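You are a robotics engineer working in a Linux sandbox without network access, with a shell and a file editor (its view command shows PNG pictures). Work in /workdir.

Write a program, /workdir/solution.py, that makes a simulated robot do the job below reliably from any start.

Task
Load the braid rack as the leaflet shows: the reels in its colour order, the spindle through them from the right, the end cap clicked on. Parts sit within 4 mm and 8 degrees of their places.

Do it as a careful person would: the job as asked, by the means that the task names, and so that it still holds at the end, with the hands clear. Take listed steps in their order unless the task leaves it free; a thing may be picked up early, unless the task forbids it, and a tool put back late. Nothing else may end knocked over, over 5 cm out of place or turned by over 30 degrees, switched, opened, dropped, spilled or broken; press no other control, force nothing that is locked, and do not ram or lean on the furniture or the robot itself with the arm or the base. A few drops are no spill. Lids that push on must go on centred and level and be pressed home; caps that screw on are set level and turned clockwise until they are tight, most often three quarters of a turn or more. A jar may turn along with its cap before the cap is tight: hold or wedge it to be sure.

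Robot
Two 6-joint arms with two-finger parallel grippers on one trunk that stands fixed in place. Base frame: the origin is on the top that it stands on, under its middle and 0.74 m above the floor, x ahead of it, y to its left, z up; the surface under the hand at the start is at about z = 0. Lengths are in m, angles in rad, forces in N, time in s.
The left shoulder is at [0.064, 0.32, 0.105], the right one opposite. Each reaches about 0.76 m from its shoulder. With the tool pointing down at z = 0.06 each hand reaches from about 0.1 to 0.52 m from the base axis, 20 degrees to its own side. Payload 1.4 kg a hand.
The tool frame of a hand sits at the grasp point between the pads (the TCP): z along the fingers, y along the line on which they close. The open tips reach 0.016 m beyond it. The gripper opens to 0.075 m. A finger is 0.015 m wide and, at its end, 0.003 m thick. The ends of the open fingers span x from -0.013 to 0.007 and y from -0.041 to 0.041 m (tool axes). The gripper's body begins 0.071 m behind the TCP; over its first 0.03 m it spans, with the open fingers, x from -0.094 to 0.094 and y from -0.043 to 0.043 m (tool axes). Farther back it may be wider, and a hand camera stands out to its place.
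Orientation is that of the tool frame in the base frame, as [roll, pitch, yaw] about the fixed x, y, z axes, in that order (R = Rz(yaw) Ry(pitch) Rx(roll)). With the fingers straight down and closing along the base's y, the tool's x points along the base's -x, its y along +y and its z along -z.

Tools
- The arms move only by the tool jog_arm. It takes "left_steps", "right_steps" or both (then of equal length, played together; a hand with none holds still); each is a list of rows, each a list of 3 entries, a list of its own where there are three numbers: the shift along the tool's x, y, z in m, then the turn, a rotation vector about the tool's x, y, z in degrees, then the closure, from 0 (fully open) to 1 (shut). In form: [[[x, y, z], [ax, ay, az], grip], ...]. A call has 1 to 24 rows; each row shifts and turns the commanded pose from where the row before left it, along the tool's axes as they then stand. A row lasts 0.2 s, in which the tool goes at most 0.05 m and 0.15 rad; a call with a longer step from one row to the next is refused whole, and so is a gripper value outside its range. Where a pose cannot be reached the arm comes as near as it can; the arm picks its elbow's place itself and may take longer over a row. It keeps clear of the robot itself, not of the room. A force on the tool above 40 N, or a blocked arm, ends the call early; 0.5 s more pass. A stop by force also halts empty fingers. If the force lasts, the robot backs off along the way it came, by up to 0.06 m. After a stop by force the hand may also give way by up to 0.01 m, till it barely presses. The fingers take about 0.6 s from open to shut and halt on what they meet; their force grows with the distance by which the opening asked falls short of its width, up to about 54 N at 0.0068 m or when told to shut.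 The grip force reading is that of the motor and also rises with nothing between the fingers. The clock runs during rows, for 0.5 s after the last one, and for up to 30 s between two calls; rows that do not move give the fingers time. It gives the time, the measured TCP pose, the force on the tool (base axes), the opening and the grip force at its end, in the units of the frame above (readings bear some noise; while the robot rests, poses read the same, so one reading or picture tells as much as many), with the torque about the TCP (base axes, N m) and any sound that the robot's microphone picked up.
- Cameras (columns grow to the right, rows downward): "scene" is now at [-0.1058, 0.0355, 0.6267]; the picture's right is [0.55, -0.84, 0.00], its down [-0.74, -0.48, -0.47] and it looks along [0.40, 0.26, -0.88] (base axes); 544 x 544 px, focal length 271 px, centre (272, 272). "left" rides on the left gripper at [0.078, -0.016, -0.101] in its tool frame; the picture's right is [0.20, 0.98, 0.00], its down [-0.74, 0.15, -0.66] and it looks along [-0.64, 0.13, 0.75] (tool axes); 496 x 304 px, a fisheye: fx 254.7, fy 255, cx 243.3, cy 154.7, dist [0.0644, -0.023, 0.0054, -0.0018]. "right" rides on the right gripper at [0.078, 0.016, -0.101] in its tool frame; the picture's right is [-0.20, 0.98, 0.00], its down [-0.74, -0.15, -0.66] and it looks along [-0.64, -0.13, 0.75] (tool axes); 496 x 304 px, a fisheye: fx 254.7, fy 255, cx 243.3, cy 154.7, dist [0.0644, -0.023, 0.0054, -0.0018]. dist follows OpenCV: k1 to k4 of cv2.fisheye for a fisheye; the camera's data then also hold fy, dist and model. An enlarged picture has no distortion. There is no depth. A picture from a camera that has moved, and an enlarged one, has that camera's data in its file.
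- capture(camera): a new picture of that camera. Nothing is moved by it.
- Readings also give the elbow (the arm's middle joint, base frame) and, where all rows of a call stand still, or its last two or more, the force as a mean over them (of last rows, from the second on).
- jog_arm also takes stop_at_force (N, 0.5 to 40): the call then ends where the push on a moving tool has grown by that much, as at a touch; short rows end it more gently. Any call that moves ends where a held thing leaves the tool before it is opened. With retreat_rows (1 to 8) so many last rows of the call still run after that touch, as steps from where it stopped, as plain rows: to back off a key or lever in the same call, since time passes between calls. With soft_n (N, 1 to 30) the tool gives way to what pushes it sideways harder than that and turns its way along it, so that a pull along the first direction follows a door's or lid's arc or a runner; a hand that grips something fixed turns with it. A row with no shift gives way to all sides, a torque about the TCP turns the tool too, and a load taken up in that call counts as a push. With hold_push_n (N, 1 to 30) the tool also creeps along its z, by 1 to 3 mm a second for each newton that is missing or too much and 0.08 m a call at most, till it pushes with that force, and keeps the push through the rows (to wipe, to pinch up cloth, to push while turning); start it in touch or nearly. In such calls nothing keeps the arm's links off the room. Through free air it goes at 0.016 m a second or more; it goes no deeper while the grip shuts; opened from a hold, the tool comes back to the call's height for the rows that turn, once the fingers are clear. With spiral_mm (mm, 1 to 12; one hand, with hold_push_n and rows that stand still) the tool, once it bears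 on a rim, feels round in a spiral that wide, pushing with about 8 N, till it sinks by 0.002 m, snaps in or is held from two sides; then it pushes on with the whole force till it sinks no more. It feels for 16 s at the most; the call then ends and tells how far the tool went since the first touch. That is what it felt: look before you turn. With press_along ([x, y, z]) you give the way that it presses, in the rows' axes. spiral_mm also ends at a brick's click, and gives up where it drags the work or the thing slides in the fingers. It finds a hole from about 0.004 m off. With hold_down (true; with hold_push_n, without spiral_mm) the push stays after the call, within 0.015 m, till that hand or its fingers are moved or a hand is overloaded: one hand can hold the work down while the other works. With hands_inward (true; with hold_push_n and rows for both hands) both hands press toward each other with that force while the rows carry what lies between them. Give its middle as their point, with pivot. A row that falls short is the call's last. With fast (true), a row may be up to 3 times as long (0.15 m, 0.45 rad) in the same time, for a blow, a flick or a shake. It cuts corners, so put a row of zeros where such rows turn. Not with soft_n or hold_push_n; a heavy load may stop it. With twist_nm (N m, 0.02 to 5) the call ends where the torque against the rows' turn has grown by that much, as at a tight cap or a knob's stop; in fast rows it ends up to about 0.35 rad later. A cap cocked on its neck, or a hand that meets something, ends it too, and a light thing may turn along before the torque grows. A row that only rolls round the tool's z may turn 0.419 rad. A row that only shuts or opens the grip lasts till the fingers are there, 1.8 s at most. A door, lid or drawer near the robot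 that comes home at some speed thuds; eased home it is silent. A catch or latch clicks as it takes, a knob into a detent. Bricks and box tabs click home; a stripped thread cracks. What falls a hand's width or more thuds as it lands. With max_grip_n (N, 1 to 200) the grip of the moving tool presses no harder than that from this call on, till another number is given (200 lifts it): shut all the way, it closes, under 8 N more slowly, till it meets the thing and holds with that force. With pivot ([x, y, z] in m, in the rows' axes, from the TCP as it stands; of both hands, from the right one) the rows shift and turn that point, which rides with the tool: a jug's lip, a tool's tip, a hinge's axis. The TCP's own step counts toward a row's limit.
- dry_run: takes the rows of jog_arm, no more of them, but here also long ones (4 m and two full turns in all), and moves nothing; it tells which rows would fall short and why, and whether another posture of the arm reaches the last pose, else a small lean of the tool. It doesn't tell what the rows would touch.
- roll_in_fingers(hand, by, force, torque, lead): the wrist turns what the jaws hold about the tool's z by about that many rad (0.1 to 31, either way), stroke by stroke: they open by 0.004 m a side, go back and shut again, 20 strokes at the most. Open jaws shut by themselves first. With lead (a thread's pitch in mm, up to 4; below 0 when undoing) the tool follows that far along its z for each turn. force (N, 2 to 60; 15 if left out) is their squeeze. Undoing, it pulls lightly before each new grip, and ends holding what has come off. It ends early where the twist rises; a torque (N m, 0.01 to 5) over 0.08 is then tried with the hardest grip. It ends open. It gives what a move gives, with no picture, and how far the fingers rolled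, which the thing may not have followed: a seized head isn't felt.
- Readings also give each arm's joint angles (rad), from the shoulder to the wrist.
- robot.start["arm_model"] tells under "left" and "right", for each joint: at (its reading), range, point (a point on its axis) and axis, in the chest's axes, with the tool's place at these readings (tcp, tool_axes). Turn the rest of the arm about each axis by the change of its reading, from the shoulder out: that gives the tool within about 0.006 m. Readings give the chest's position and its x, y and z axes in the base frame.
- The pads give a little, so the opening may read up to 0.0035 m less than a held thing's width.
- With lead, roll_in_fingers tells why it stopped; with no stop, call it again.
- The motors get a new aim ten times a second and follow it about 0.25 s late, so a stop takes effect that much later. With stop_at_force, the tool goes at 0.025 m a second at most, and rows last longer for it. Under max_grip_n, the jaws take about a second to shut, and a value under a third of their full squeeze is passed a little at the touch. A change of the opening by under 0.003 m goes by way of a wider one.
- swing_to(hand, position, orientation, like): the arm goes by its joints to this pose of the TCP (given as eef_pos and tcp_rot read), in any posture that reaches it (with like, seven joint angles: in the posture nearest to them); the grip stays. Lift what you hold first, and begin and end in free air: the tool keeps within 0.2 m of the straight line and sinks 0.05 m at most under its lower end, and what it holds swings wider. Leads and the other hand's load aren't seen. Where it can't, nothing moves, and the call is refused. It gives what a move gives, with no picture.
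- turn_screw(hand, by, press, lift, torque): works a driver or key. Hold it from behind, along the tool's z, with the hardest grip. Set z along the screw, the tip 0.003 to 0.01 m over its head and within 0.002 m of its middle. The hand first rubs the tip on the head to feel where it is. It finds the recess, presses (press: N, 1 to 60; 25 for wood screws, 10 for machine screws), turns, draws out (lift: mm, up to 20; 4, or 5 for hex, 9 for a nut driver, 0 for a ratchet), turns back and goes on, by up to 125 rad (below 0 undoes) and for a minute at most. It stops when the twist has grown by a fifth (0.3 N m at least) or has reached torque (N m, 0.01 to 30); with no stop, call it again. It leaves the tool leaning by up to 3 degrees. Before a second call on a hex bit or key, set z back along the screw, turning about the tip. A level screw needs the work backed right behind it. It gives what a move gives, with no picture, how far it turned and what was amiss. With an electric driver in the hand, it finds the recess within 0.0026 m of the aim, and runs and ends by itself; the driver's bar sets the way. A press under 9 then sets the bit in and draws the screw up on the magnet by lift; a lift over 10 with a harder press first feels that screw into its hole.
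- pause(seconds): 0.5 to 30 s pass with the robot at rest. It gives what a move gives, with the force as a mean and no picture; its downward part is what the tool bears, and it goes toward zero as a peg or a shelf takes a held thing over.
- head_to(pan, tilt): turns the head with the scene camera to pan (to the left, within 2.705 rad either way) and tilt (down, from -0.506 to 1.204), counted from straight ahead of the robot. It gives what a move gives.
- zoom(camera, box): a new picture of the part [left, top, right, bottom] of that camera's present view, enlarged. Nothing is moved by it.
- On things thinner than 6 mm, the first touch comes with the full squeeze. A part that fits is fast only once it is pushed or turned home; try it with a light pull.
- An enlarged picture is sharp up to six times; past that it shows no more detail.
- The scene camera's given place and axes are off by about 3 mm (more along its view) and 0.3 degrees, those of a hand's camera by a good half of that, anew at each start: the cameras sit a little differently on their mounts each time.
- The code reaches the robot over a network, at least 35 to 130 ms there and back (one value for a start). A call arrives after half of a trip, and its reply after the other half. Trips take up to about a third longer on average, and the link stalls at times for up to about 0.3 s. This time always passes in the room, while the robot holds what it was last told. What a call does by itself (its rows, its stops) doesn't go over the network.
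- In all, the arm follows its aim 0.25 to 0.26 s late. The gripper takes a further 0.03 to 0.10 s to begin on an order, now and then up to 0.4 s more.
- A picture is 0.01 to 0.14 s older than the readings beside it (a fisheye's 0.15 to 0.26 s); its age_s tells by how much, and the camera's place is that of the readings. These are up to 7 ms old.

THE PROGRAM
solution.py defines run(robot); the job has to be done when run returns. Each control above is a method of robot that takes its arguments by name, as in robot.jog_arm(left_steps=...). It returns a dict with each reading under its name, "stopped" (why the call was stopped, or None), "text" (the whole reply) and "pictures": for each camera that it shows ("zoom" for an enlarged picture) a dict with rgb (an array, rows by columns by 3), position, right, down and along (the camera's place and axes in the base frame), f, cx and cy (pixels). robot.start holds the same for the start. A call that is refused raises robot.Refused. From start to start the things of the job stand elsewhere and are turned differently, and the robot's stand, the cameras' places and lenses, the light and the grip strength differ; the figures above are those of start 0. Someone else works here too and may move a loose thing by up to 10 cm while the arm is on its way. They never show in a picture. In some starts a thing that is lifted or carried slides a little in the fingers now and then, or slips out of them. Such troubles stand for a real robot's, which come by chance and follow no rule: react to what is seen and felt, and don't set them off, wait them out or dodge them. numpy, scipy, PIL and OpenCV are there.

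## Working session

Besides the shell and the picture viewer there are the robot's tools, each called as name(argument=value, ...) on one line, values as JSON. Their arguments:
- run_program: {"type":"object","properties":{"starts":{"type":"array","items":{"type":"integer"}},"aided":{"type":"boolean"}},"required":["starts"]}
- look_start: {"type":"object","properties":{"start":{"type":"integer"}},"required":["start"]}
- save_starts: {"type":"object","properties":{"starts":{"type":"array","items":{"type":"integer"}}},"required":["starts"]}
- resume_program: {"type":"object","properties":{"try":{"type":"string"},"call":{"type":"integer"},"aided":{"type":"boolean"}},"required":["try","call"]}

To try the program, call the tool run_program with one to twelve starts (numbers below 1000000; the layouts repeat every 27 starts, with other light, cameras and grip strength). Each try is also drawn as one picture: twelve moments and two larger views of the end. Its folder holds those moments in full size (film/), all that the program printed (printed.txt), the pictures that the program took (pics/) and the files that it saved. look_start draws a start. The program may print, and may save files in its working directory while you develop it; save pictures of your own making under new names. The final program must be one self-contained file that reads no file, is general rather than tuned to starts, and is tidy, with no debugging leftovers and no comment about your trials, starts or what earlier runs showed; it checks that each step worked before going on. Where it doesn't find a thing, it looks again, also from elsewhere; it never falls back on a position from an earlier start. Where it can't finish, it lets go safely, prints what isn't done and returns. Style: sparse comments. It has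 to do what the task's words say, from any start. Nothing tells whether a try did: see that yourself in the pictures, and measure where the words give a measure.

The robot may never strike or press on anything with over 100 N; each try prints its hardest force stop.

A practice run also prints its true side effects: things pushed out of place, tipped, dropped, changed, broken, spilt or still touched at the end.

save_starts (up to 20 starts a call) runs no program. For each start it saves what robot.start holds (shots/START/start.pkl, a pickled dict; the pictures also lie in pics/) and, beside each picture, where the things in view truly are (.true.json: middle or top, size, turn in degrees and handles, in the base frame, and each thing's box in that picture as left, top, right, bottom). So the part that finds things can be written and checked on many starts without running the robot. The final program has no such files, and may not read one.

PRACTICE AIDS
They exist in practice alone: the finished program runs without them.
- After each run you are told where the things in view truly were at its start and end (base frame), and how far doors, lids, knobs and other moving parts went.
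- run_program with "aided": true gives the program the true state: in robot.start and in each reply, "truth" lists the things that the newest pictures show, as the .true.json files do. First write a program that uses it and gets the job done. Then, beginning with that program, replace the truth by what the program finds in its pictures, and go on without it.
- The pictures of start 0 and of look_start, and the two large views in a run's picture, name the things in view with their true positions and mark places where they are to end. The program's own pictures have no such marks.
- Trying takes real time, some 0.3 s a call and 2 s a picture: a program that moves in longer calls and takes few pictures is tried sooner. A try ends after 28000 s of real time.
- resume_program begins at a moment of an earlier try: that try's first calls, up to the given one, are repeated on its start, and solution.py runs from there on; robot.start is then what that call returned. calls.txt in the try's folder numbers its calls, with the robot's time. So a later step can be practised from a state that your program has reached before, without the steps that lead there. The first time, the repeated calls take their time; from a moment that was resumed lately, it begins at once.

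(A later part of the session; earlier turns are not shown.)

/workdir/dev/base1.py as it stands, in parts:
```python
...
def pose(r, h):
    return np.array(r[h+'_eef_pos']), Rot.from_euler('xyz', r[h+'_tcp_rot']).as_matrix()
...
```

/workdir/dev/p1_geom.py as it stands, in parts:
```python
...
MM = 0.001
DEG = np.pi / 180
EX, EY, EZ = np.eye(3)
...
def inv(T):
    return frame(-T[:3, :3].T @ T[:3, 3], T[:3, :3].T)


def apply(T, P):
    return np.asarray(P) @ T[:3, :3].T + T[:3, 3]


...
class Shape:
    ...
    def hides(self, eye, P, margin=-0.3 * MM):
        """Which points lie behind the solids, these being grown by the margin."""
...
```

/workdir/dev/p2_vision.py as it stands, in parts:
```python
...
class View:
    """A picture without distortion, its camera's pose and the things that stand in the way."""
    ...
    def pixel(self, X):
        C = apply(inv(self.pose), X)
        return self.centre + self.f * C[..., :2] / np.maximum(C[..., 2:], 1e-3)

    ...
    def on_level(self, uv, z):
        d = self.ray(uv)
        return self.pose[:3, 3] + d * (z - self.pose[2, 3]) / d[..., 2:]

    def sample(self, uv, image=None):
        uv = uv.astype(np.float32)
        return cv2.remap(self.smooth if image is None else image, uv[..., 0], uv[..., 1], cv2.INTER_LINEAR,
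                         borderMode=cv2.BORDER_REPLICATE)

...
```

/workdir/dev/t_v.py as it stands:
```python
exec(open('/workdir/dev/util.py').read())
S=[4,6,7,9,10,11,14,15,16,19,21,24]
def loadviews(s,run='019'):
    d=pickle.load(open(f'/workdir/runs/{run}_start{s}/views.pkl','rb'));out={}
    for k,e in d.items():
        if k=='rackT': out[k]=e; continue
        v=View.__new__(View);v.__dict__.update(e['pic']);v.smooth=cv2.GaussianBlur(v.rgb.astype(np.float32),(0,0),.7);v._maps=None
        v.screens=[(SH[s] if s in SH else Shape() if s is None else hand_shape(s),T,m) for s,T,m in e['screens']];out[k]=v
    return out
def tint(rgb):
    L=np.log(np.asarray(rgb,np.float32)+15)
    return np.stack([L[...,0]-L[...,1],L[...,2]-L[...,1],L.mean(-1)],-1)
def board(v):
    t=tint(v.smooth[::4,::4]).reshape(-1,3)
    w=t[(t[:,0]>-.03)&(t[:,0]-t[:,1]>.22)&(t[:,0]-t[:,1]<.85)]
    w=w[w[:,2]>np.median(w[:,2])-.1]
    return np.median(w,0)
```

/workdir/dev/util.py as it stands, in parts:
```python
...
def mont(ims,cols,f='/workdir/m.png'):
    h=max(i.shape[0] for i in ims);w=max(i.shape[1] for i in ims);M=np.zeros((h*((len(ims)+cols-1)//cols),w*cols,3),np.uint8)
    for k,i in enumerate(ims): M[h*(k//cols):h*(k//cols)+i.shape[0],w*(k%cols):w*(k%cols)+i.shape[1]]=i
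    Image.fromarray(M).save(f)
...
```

```bash
cd /workdir; cat > dev/p4_find.py <<'E'


# ---------------------------------------------------------------- finding things by colour

COLOURS = ('red', 'yellow', 'green', 'blue', 'pink')

# Log of red to green, of blue to green and of brightness, each against the work board's wood: middle and width.
TINTS = {
    'red': ((0.85, 0.34, -0.8), (0.2, 0.15, 0.5)),
    'yellow': ((0.12, -0.62, -0.5), (0.13, 0.22, 0.5)),
    'green': ((-0.72, -0.15, -0.9), (0.25, 0.17, 0.5)),
    'blue': ((-0.62, 0.68, -0.9), (0.25, 0.2, 0.5)),
    'pink': ((0.36, 0.34, -0.3), (0.14, 0.12, 0.4)),
    'rack': ((0.22, -0.02, -0.75), (0.11, 0.13, 0.4)),
    'cap': ((-0.22, 0.27, -1.4), (0.2, 0.15, 0.3)),
    'spindle': ((-0.12, 0.22, -0.1), (0.1, 0.11, 0.45)),
    'paper': ((-0.1, 0.22, 0.3), (0.08, 0.09, 0.2)),
}
CELL = 2 * MM
TABLE = np.stack(np.meshgrid(np.arange(0, 0.56, CELL), np.arange(-0.4, 0.85, CELL), 0.0, indexing='ij'), -1)[:, :, 0]


def tints(rgb):
    L = np.log(cv2.GaussianBlur(np.asarray(rgb, np.float32), (0, 0), 0.7) + 15)
    return np.stack([L[..., 0] - L[..., 1], L[..., 2] - L[..., 1], L.mean(-1)], -1)


def board_tint(tint):
    """The tint of the bright, warm surface among these: the work board."""
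    warm = tint[(tint[:, 0] > -0.03) & (np.abs(tint[:, 0] - tint[:, 1] - 0.53) < 0.31)]
    return np.median(warm[warm[:, 2] > np.median(warm[:, 2]) - 0.1], 0) if len(warm) else np.array([0.1, -0.25, 5])


def likeness(tint, name):
    middle, width = TINTS[name]
    return np.exp(-0.5 * np.square(np.square((tint - middle) / width).sum(-1)) / 4).astype(np.float32)


def peaks(score, apart, count, least):
    found = np.argwhere((score == ndimage.maximum_filter(score, apart)) & (score > least))
    return sorted(map(tuple, found), key=lambda p: -score[p])[:count]


def spots(like, width, length, count=3):
    """Places and headings at which a map of the table holds a patch of this size, the best first."""
    r = int(0.6 * length / CELL) + 8
    x, y = np.mgrid[-r:r + 1, -r:r + 1] * CELL
    yaws, scores = np.arange(-90, 90, 4 if length > 2 * width - CELL else 180) * DEG, []
    for yaw in yaws:
        out = np.maximum(np.abs(x * np.cos(yaw) + y * np.sin(yaw)) - width / 2,
                         np.abs(y * np.cos(yaw) - x * np.sin(yaw)) - length / 2)
        inside, round_it = out <= 0, (out > 0.2 * width) & (out < 0.2 * width + 10 * MM)
        scores.append(cv2.filter2D(like, -1, inside / inside.sum() - round_it / round_it.sum(),
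                                   borderType=cv2.BORDER_CONSTANT))
    best = np.argmax(scores, 0)
    return [(TABLE[p], yaws[best[p]]) for p in peaks(np.max(scores, 0), r, count, 0.15)]


def printed_places(tint):
    """Pixels round which there is much print on paper."""
    paper = cv2.morphologyEx(likeness(tint, 'paper'), cv2.MORPH_CLOSE, np.ones((21, 21)))
    ink = cv2.morphologyEx(tint[..., 2], cv2.MORPH_BLACKHAT, np.ones((21, 21))).clip(0, 0.6)
    return [np.array(p[::-1]) for p in peaks(cv2.GaussianBlur(paper * ink, (0, 0), 20), 60, 3, 0.01)]


def colour_rows(tint):
    """The orders, from left to right, of all rows of five touching reels that are drawn on paper."""
    paper = likeness(tint, 'paper') > 0.3
    drawn = ndimage.binary_fill_holes(paper) & ~paper
    like = np.array([cv2.GaussianBlur(likeness(tint, c) * drawn, (0, 0), 2.5) for c in COLOURS])
    ends = sorted((p[::-1] for m in like for p in peaks(m, 15, 8, 0.25)))
    rows = []
    for a, b in itertools.combinations(np.array(ends), 2):
        u, v = np.linspace(a, b, 21).round().astype(int).T
        bands = like[:, v[::5], u[::5]]
        order, merit = bands.argmax(0), bands.max(0).min()
        if len(set(order)) == 5 and merit > 0.2 and drawn[v, u].mean() > 0.9 and abs(b - a)[1] < 1.5 * (b - a)[0]:
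            rows.append((merit, (a + b) / 2, np.linalg.norm(b - a), [COLOURS[k] for k in order]))
    return sorted(rows, key=lambda row: -row[0])
E
cat >> dev/t_v.py <<'E'
exec(open('/workdir/dev/p4_find.py').read())
def topmap(v,z):
    uv=v.pixel(TABLE+EZ*z);ok=(uv.min(-1)>0)&(uv.max(-1)<v.size-1)
    t=v.sample(uv,tints(v.rgb));return t,ok
E
python3 - <<'E'
exec(open('/workdir/dev/t_v.py').read())
import time
ims=[]
for s in range(29):
    v=View(pickle.load(open(f'/workdir/shots/{s}/start.pkl','rb'))['pictures']['scene'])
    t,ok=topmap(v,.035);b=board_tint(t[ok]);t=t-b
    t0=time.time();r=spots(likeness(t,'rack')*ok,.09,.18);sp=spots(likeness(t,'spindle')*ok,.008,.19);t0=time.time()-t0
    pp=printed_places(tints(v.rgb)-b)
    print(s,b,'rack',*[f'{p[:2]}{y/DEG:.0f}' for p,y in r[:2]],'sp',*[f'{p[:2]}{y/DEG:.0f}' for p,y in sp[:2]],'leaf',[f'{v.on_level(p,.1)[:2]}' for p in pp[:2]],f'{t0:.1f}')
    if s in (4,6,21):
        ims+=[v.sample(v.pixel(TABLE+EZ*.035)).astype(np.uint8)]+[np.dstack([likeness(t,n)*255]*3).astype(np.uint8) for n in ('rack','spindle')]
mont(ims,3)
E
```

```text
0 [ 0.07 -0.28  5.09] rack [0.26 0.25]2 [0.5  0.24]14 sp [0.16 0.04]-2 [0.46 0.84]-90 leaf ['[0.44 0.34]', '[0.45 1.75]'] 2.6
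1 [ 0.13 -0.35  5.11] rack [0.26 0.26]2 [0.47 0.28]-2 sp [0.16 0.04]-2 [0.22 0.26]-2 leaf ['[0.5  0.36]', '[0.5  1.17]'] 2.2
2 [ 0.14 -0.29  5.18] rack [0.25 0.25]2 [0.5  0.22]2 sp [0.16 0.03]2 [0.46 0.84]-90 leaf ['[0.5  0.31]', '[0.43 1.15]'] 2.2
3 [ 0.12 -0.27  4.93] rack [0.25 0.26]2 [0.51 0.27]14 sp [0.16 0.04]2 [0.55 0.25]2 leaf ['[0.53 0.38]', '[0.48 1.14]'] 2.5
4 [ 0.12 -0.26  5.05] rack [0.25 0.25]2 [0.49 0.03]2 sp [0.15 0.04]-2 [0.46 0.84]-90 leaf ['[-14.26  -5.54]', '[0.51 0.12]'] 2.8
5 [ 0.06 -0.27  5.14] rack [0.26 0.25]2 [0.51 0.15]6 sp [0.16 0.03]-2 [0.08 0.84]-90 leaf ['[0.52 0.26]', '[0.43 1.23]'] 2.3
6 [ 0.07 -0.23  5.13] rack [0.25 0.25]2 [0.47 0.14]-6 sp [0.15 0.04]2 [0.28 0.84]-90 leaf ['[0.49 0.24]', '[0.4  1.74]'] 2.0
7 [ 0.04 -0.23  5.17] rack [0.26 0.25]2 [0.5  0.27]6 sp [0.16 0.04]2 [0.25 0.84]-90 leaf ['[0.5  0.35]', '[0.4  1.72]'] 2.1
8 [ 0.16 -0.29  5.02] rack [0.26 0.26]2 [0.5  0.17]10 sp [0.16 0.04]2 [0.22 0.24]2 leaf ['[0.44 0.29]', '[0.23 1.19]'] 2.3
9 [ 0.05 -0.22  5.09] rack [0.25 0.24]2 [0.5  0.09]-2 sp [0.15 0.03]-2 [0.55 0.06]2 leaf ['[-78.28 -29.09]', '[0.51 0.18]'] 2.5
10 [ 0.12 -0.3   4.96] rack [0.26 0.25]2 [0.51 0.18]6 sp [0.16 0.03]2 [0.55 0.25]2 leaf ['[0.51 0.29]', '[0.49 1.2 ]'] 2.4
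11 [ 0.14 -0.29  5.21] rack [0.25 0.25]2 [0.45 0.27]6 sp [0.15 0.03]2 [0.22 0.26]2 leaf ['[0.43 0.37]', '[0.41 1.44]'] 2.3
12 [ 0.09 -0.26  5.04] rack [0.26 0.25]6 [0.5  0.06]-2 sp [0.16 0.03]2 [0.24 0.84]-90 leaf ['[0.52 0.16]', '[0.46 1.12]'] 2.6
13 [ 0.13 -0.29  5.  ] rack [0.25 0.25]2 [0.5  0.24]6 sp [0.15 0.04]-2 [0.22 0.23]-2 leaf ['[0.5  0.34]', '[0.45 1.89]'] 2.7
14 [ 0.15 -0.32  5.13] rack [0.25 0.25]2 [0.5  0.21]6 sp [0.15 0.04]2 [0.55 0.19]2 leaf ['[0.45 0.33]', '[0.23 1.18]'] 2.6
15 [ 0.12 -0.29  5.1 ] rack [0.25 0.25]2 [0.48 0.02]-6 sp [0.15 0.04]-2 [0.46 0.84]-90 leaf ['[0.51 0.12]', '[0.41 1.66]'] 2.5
16 [ 0.06 -0.25  5.21] rack [0.26 0.25]2 [0.47 0.26]6 sp [0.16 0.03]-2 [0.31 0.84]-90 leaf ['[0.48 0.35]', '[0.33 1.12]'] 2.9
17 [ 0.11 -0.27  5.06] rack [0.26 0.25]2 [0.5  0.05]-2 sp [0.16 0.04]2 [0.55 0.07]2 leaf ['[0.52 0.15]', '[0.48 1.15]'] 3.1
18 [ 0.06 -0.22  5.06] rack [0.26 0.25]2 [0.47 0.25]6 sp [0.16 0.04]2 [0.46 0.84]-90 leaf ['[0.43 0.35]', '[0.49 1.15]'] 2.7
19 [ 0.1  -0.26  5.1 ] rack [0.25 0.25]2 [0.45 0.24]2 sp [0.15 0.04]2 [0.47 0.84]-90 leaf ['[-20.89  -8.24]', '[-17.84 -15.26]'] 2.4
20 [ 0.09 -0.24  5.25] rack [0.25 0.25]2 [0.5  0.18]-2 sp [0.55 0.21]2 [0.15 0.04]-2 leaf ['[0.48 0.28]', '[0.42 1.67]'] 1.9
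21 [ 0.21 -0.33  5.11] rack [0.25 0.25]2 [0.52 0.15]-2 sp [0.15 0.03]2 [0.22 0.23]2 leaf ['[0.49 0.28]', '[0.38 1.47]'] 2.2
22 [ 0.1 -0.3  5.1] rack [0.25 0.25]2 [0.51 0.14]10 sp [0.15 0.04]-2 [0.55 0.24]2 leaf ['[0.45 0.27]', '[0.46 0.13]'] 2.8
23 [ 0.09 -0.27  5.12] rack [0.26 0.25]2 [0.48 0.15]-2 sp [0.16 0.04]-2 [0.46 0.84]-90 leaf ['[0.5  0.24]', '[0.47 1.6 ]'] 2.7
24 [ 0.12 -0.26  5.04] rack [0.25 0.24]2 [0.5  0.14]10 sp [0.15 0.03]-2 [0.22 0.23]2 leaf ['[0.48 0.27]', '[0.41 1.5 ]'] 2.7
25 [ 0.1  -0.27  4.97] rack [0.25 0.25]2 [0.48 0.19]2 sp [0.15 0.03]-2 [0.48 0.07]82 leaf ['[0.52 0.28]', '[0.4  1.62]'] 2.7
26 [ 0.07 -0.24  5.11] rack [0.25 0.25]2 [0.5  0.03]-2 sp [0.15 0.04]-2 [0.24 0.84]-90 leaf ['[0.46 0.16]', '[0.43 1.6 ]'] 2.7
27 [ 0.11 -0.3   5.02] rack [0.25 0.25]2 [0.5  0.24]14 sp [0.15 0.04]2 [0.22 0.23]2 leaf ['[0.5  0.34]', '[0.46 1.14]'] 2.8
28 [ 0.12 -0.3   5.05] rack [0.25 0.25]2 [0.47 0.27]-2 sp [0.16 0.04]2 [0.46 0.13]78 leaf ['[0.53 0.35]', '[0.33 1.14]'] 3.0
```

View /workdir/m.png

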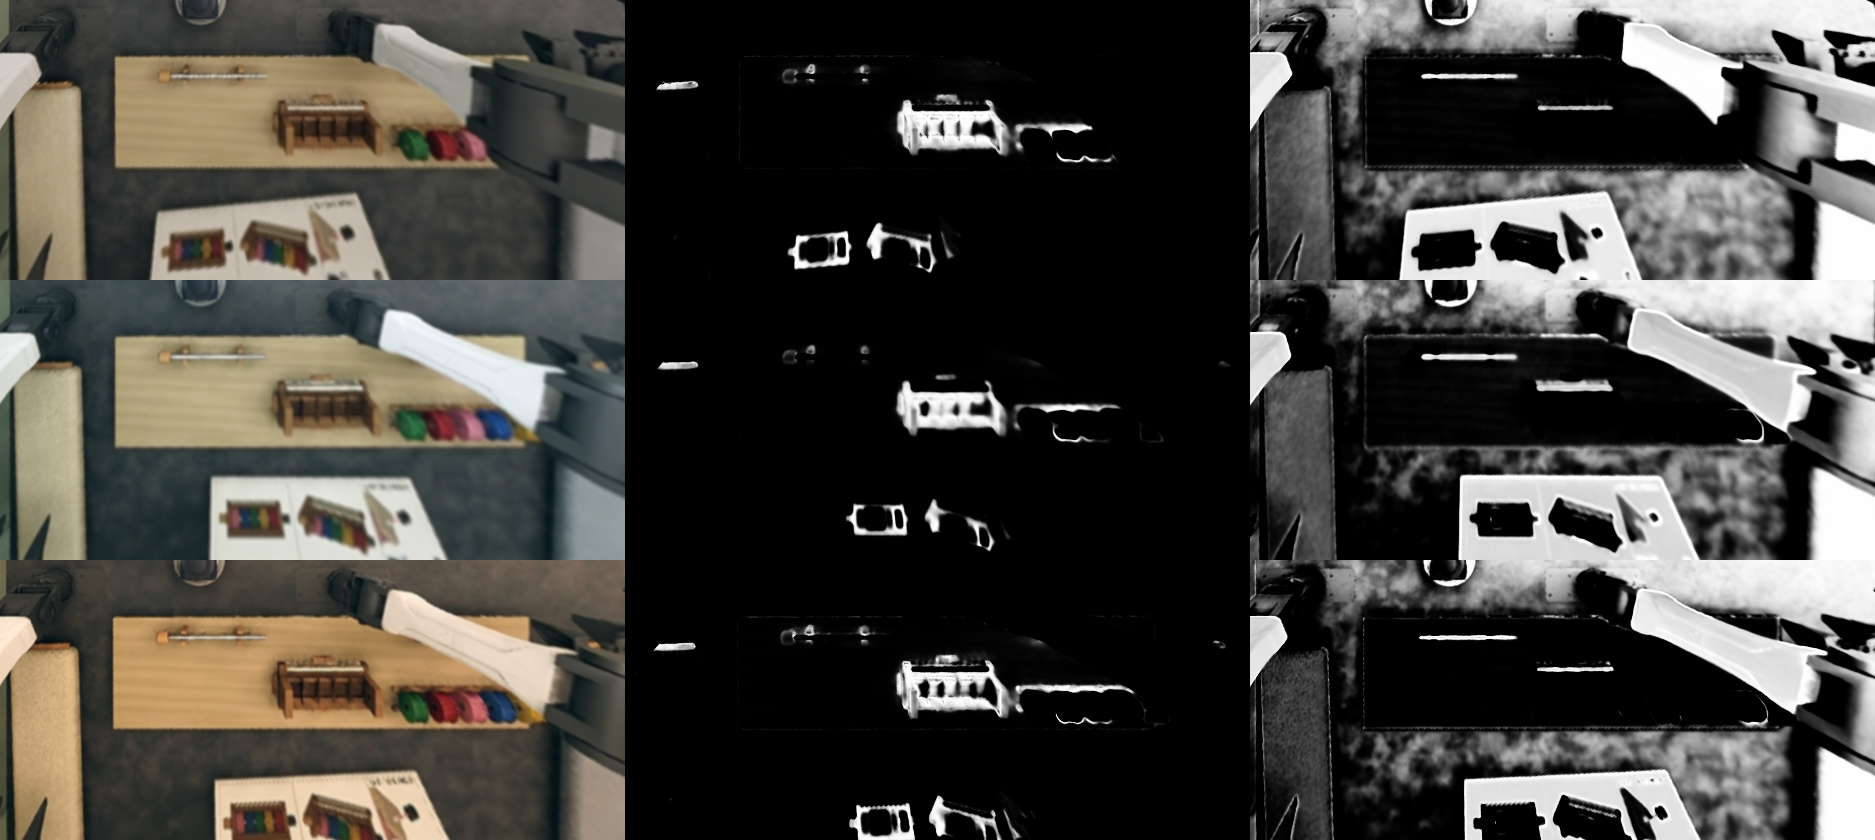

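```bash
cd /workdir; python3 - <<'E'
import re
s=open('dev/p4_find.py').read()
s=s.replace("""        scores.append(cv2.filter2D(like, -1, inside / inside.sum() - round_it / round_it.sum(),
                                   borderType=cv2.BORDER_CONSTANT))""","""        scores.append(cv2.filter2D(like, -1, inside / inside.sum() - 1.4 * round_it / round_it.sum()))""")
open('dev/p4_find.py','w').write(s)
E
python3 - <<'E'
exec(open('/workdir/dev/t_v.py').read())
ims=[];im2=[]
for s in S:
    V=loadviews(s);t,ok=topmap(V['start'],.035);b=board_tint(t[ok])
    t=tints(V['leaf'].rgb)-b
    rows=colour_rows(t)
    print(s,[(round(float(m),2),c.round().tolist(),int(l),''.join(x[0] for x in o)) for m,c,l,o in rows[:5]])
    if s in (4,10,21,11):
        like=np.array([likeness(t,c) for c in COLOURS+('paper',)]);pal=np.array([(255,0,0),(255,255,0),(0,255,0),(0,0,255),(255,128,255),(128,128,128)])
        ims.append((pal[like.argmax(0)]*like.max(0)[...,None]).astype(np.uint8))
    out=''
    for k in ('look0.16_1','look0.3_1','look0.3_0'):
        v=V[k];R=V['rackT']
        for n,z,w,l in [(c,.03,.04,.04) for c in COLOURS]*(k!='look0.3_0')+[('cap',.02,.024,.024)]*(k=='look0.3_0'):
            t,ok=topmap(v,R[2,3]+z);b=board_tint(t[ok]);back=inv(v.screens[0][1])
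            ok[ok]=~v.screens[0][0].hides(apply(back,v.pose[:3,3]),apply(back,TABLE[ok]+EZ*(R[2,3]+z)),.004)
            like=likeness(t-b,n)*ok
            out+=f' {n[0]}'+''.join(f'{((p-R[:3,3])[:2]/MM).round().astype(int)}' for p,y in spots(like,w,l)[:2])
            if s in (6,7,11) and n=='cap': im2+=[(v.sample(v.pixel(TABLE+EZ*(R[2,3]+z)))*ok[...,None]).astype(np.uint8)[:,300:],np.dstack([like*255]*3).astype(np.uint8)[:,300:]]
        out+=' |'
    print('   ',out)
mont(ims,4);mont(im2,6,'/workdir/m2.png')
E
```

```text
4 [(0.95, [337.0, 344.0], 70, 'rygbp')]
     r[ 22 221][ 24 221] y g[ 38 157] b[ 28 305][ 28 307] p[ 26 279][ 28 279] | r y[ 48 387] g b[ 50 321] p[ 50 259][ 50 261] | c[ 68 441][ 68 483] |
6 [(0.94, [210.0, 325.0], 63, 'rygbp'), (0.92, [328.0, 398.0], 67, 'rygbp')]
     r[ 21 240] y g[ 23 174] b p[ 23 294] | r[ 25 220][ 25 222] y[ 25 404] g b[ 25 340] p[ 25 284][ 25 286] | c[ 29 254][-109  200] |
7 [(0.93, [233.0, 348.0], 62, 'rygbp'), (0.92, [124.0, 279.0], 60, 'rygbp')]
     r[ 22 241] y g[ 26 177] b p[ 24 295] | r[ 28 223][ 28 225] y[ 28 403] g b[ 28 341] p[ 28 287][ 28 289] | c[-104  203][ 52 453] |
9 [(0.96, [396.0, 386.0], 74, 'rygbp'), (0.96, [259.0, 326.0], 66, 'rygbp')]
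     r[ 21 233][ 23 233] y g[ 27 171] b p[ 25 291] | r[ 29 217][ 29 219] y[ 31 399] g b[ 31 337] p[ 31 279][ 31 281] | c[-105  195][ 53 451] |
10 [(0.93, [171.0, 290.0], 65, 'rygbp'), (0.89, [299.0, 354.0], 71, 'rygbp')]
     r[ 24 241] y g[ 26 175] b p[ 26 293] | r[ 28 221][ 28 223] y[ 28 405] g b[ 28 341] p[ 28 287] | c[ 54 455][-106  203] |
11 [(0.94, [104.0, 312.0], 63, 'rygbp'), (0.93, [228.0, 370.0], 65, 'rygbp')]
     r[ 21 241][213 201] y[205 173] g[ 25 179][199 153] b[193 131][193 133] p[ 23 299][189 115] | r[ 23 229][ 23 231] y[ 23 409] g b[ 23 347] p[ 23 295] | c[-109  209][ 49 461] |
14 [(0.92, [163.0, 300.0], 63, 'rygbp'), (0.91, [290.0, 354.0], 67, 'rygbp')]
     r[ 22 233] y g[ 24 169] b p[ 24 293] | r y[ 28 397] g b[ 28 333] p[ 28 279][ 28 281] | c[-110  191][ 56 445] |
15 [(0.9, [449.0, 424.0], 73, 'rygbp'), (0.89, [321.0, 352.0], 67, 'rygbp')]
     r[ 20 228][ 22 228] y g[ 32 164] b[ 26 304][ 26 306] p[ 24 290][ 26 290] | r y[ 40 394] g b[ 40 332] p[ 42 268][ 42 270] | c[ 62 442][ 62 484] |
16 [(0.94, [212.0, 358.0], 63, 'rygbp'), (0.94, [109.0, 279.0], 59, 'rygbp')]
     r[ 21 227][ 23 227] y g[ 31 165] b p[ 27 297] | r y[ 37 399] g b[ 37 333] p[ 37 271] | c[ 61 453][ 59 495] |
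19 [(0.94, [264.0, 375.0], 66, 'rygbp'), (0.9, [153.0, 299.0], 60, 'rygbp')]
     r[ 20 241][ 22 241] y g[ 24 175] b p[ 22 297] | r[ 26 221][ 26 223] y[ 26 409] g b[ 24 343] p[ 26 287] | c[-110  199][ 48 463] |
21 [(0.91, [220.0, 304.0], 63, 'rygbp'), (0.88, [346.0, 364.0], 69, 'rygbp')]
     r[ 20 244] y g[ 20 180] b p[ 20 296] | r[ 18 226][ 18 228] y[ 18 408] g b[ 18 344] p[ 18 292] | c[-112  206][ 20 260] |
24 [(0.95, [194.0, 312.0], 66, 'rygbp'), (0.92, [327.0, 370.0], 72, 'rygbp')]
     r[ 21 235][ 23 235] y g[ 27 171] b p[ 25 299] | r[ 33 215][ 33 217] y[ 35 403] g b[ 35 341] p[ 35 277][ 35 279] | c[-103  191][ 37 313] |
```

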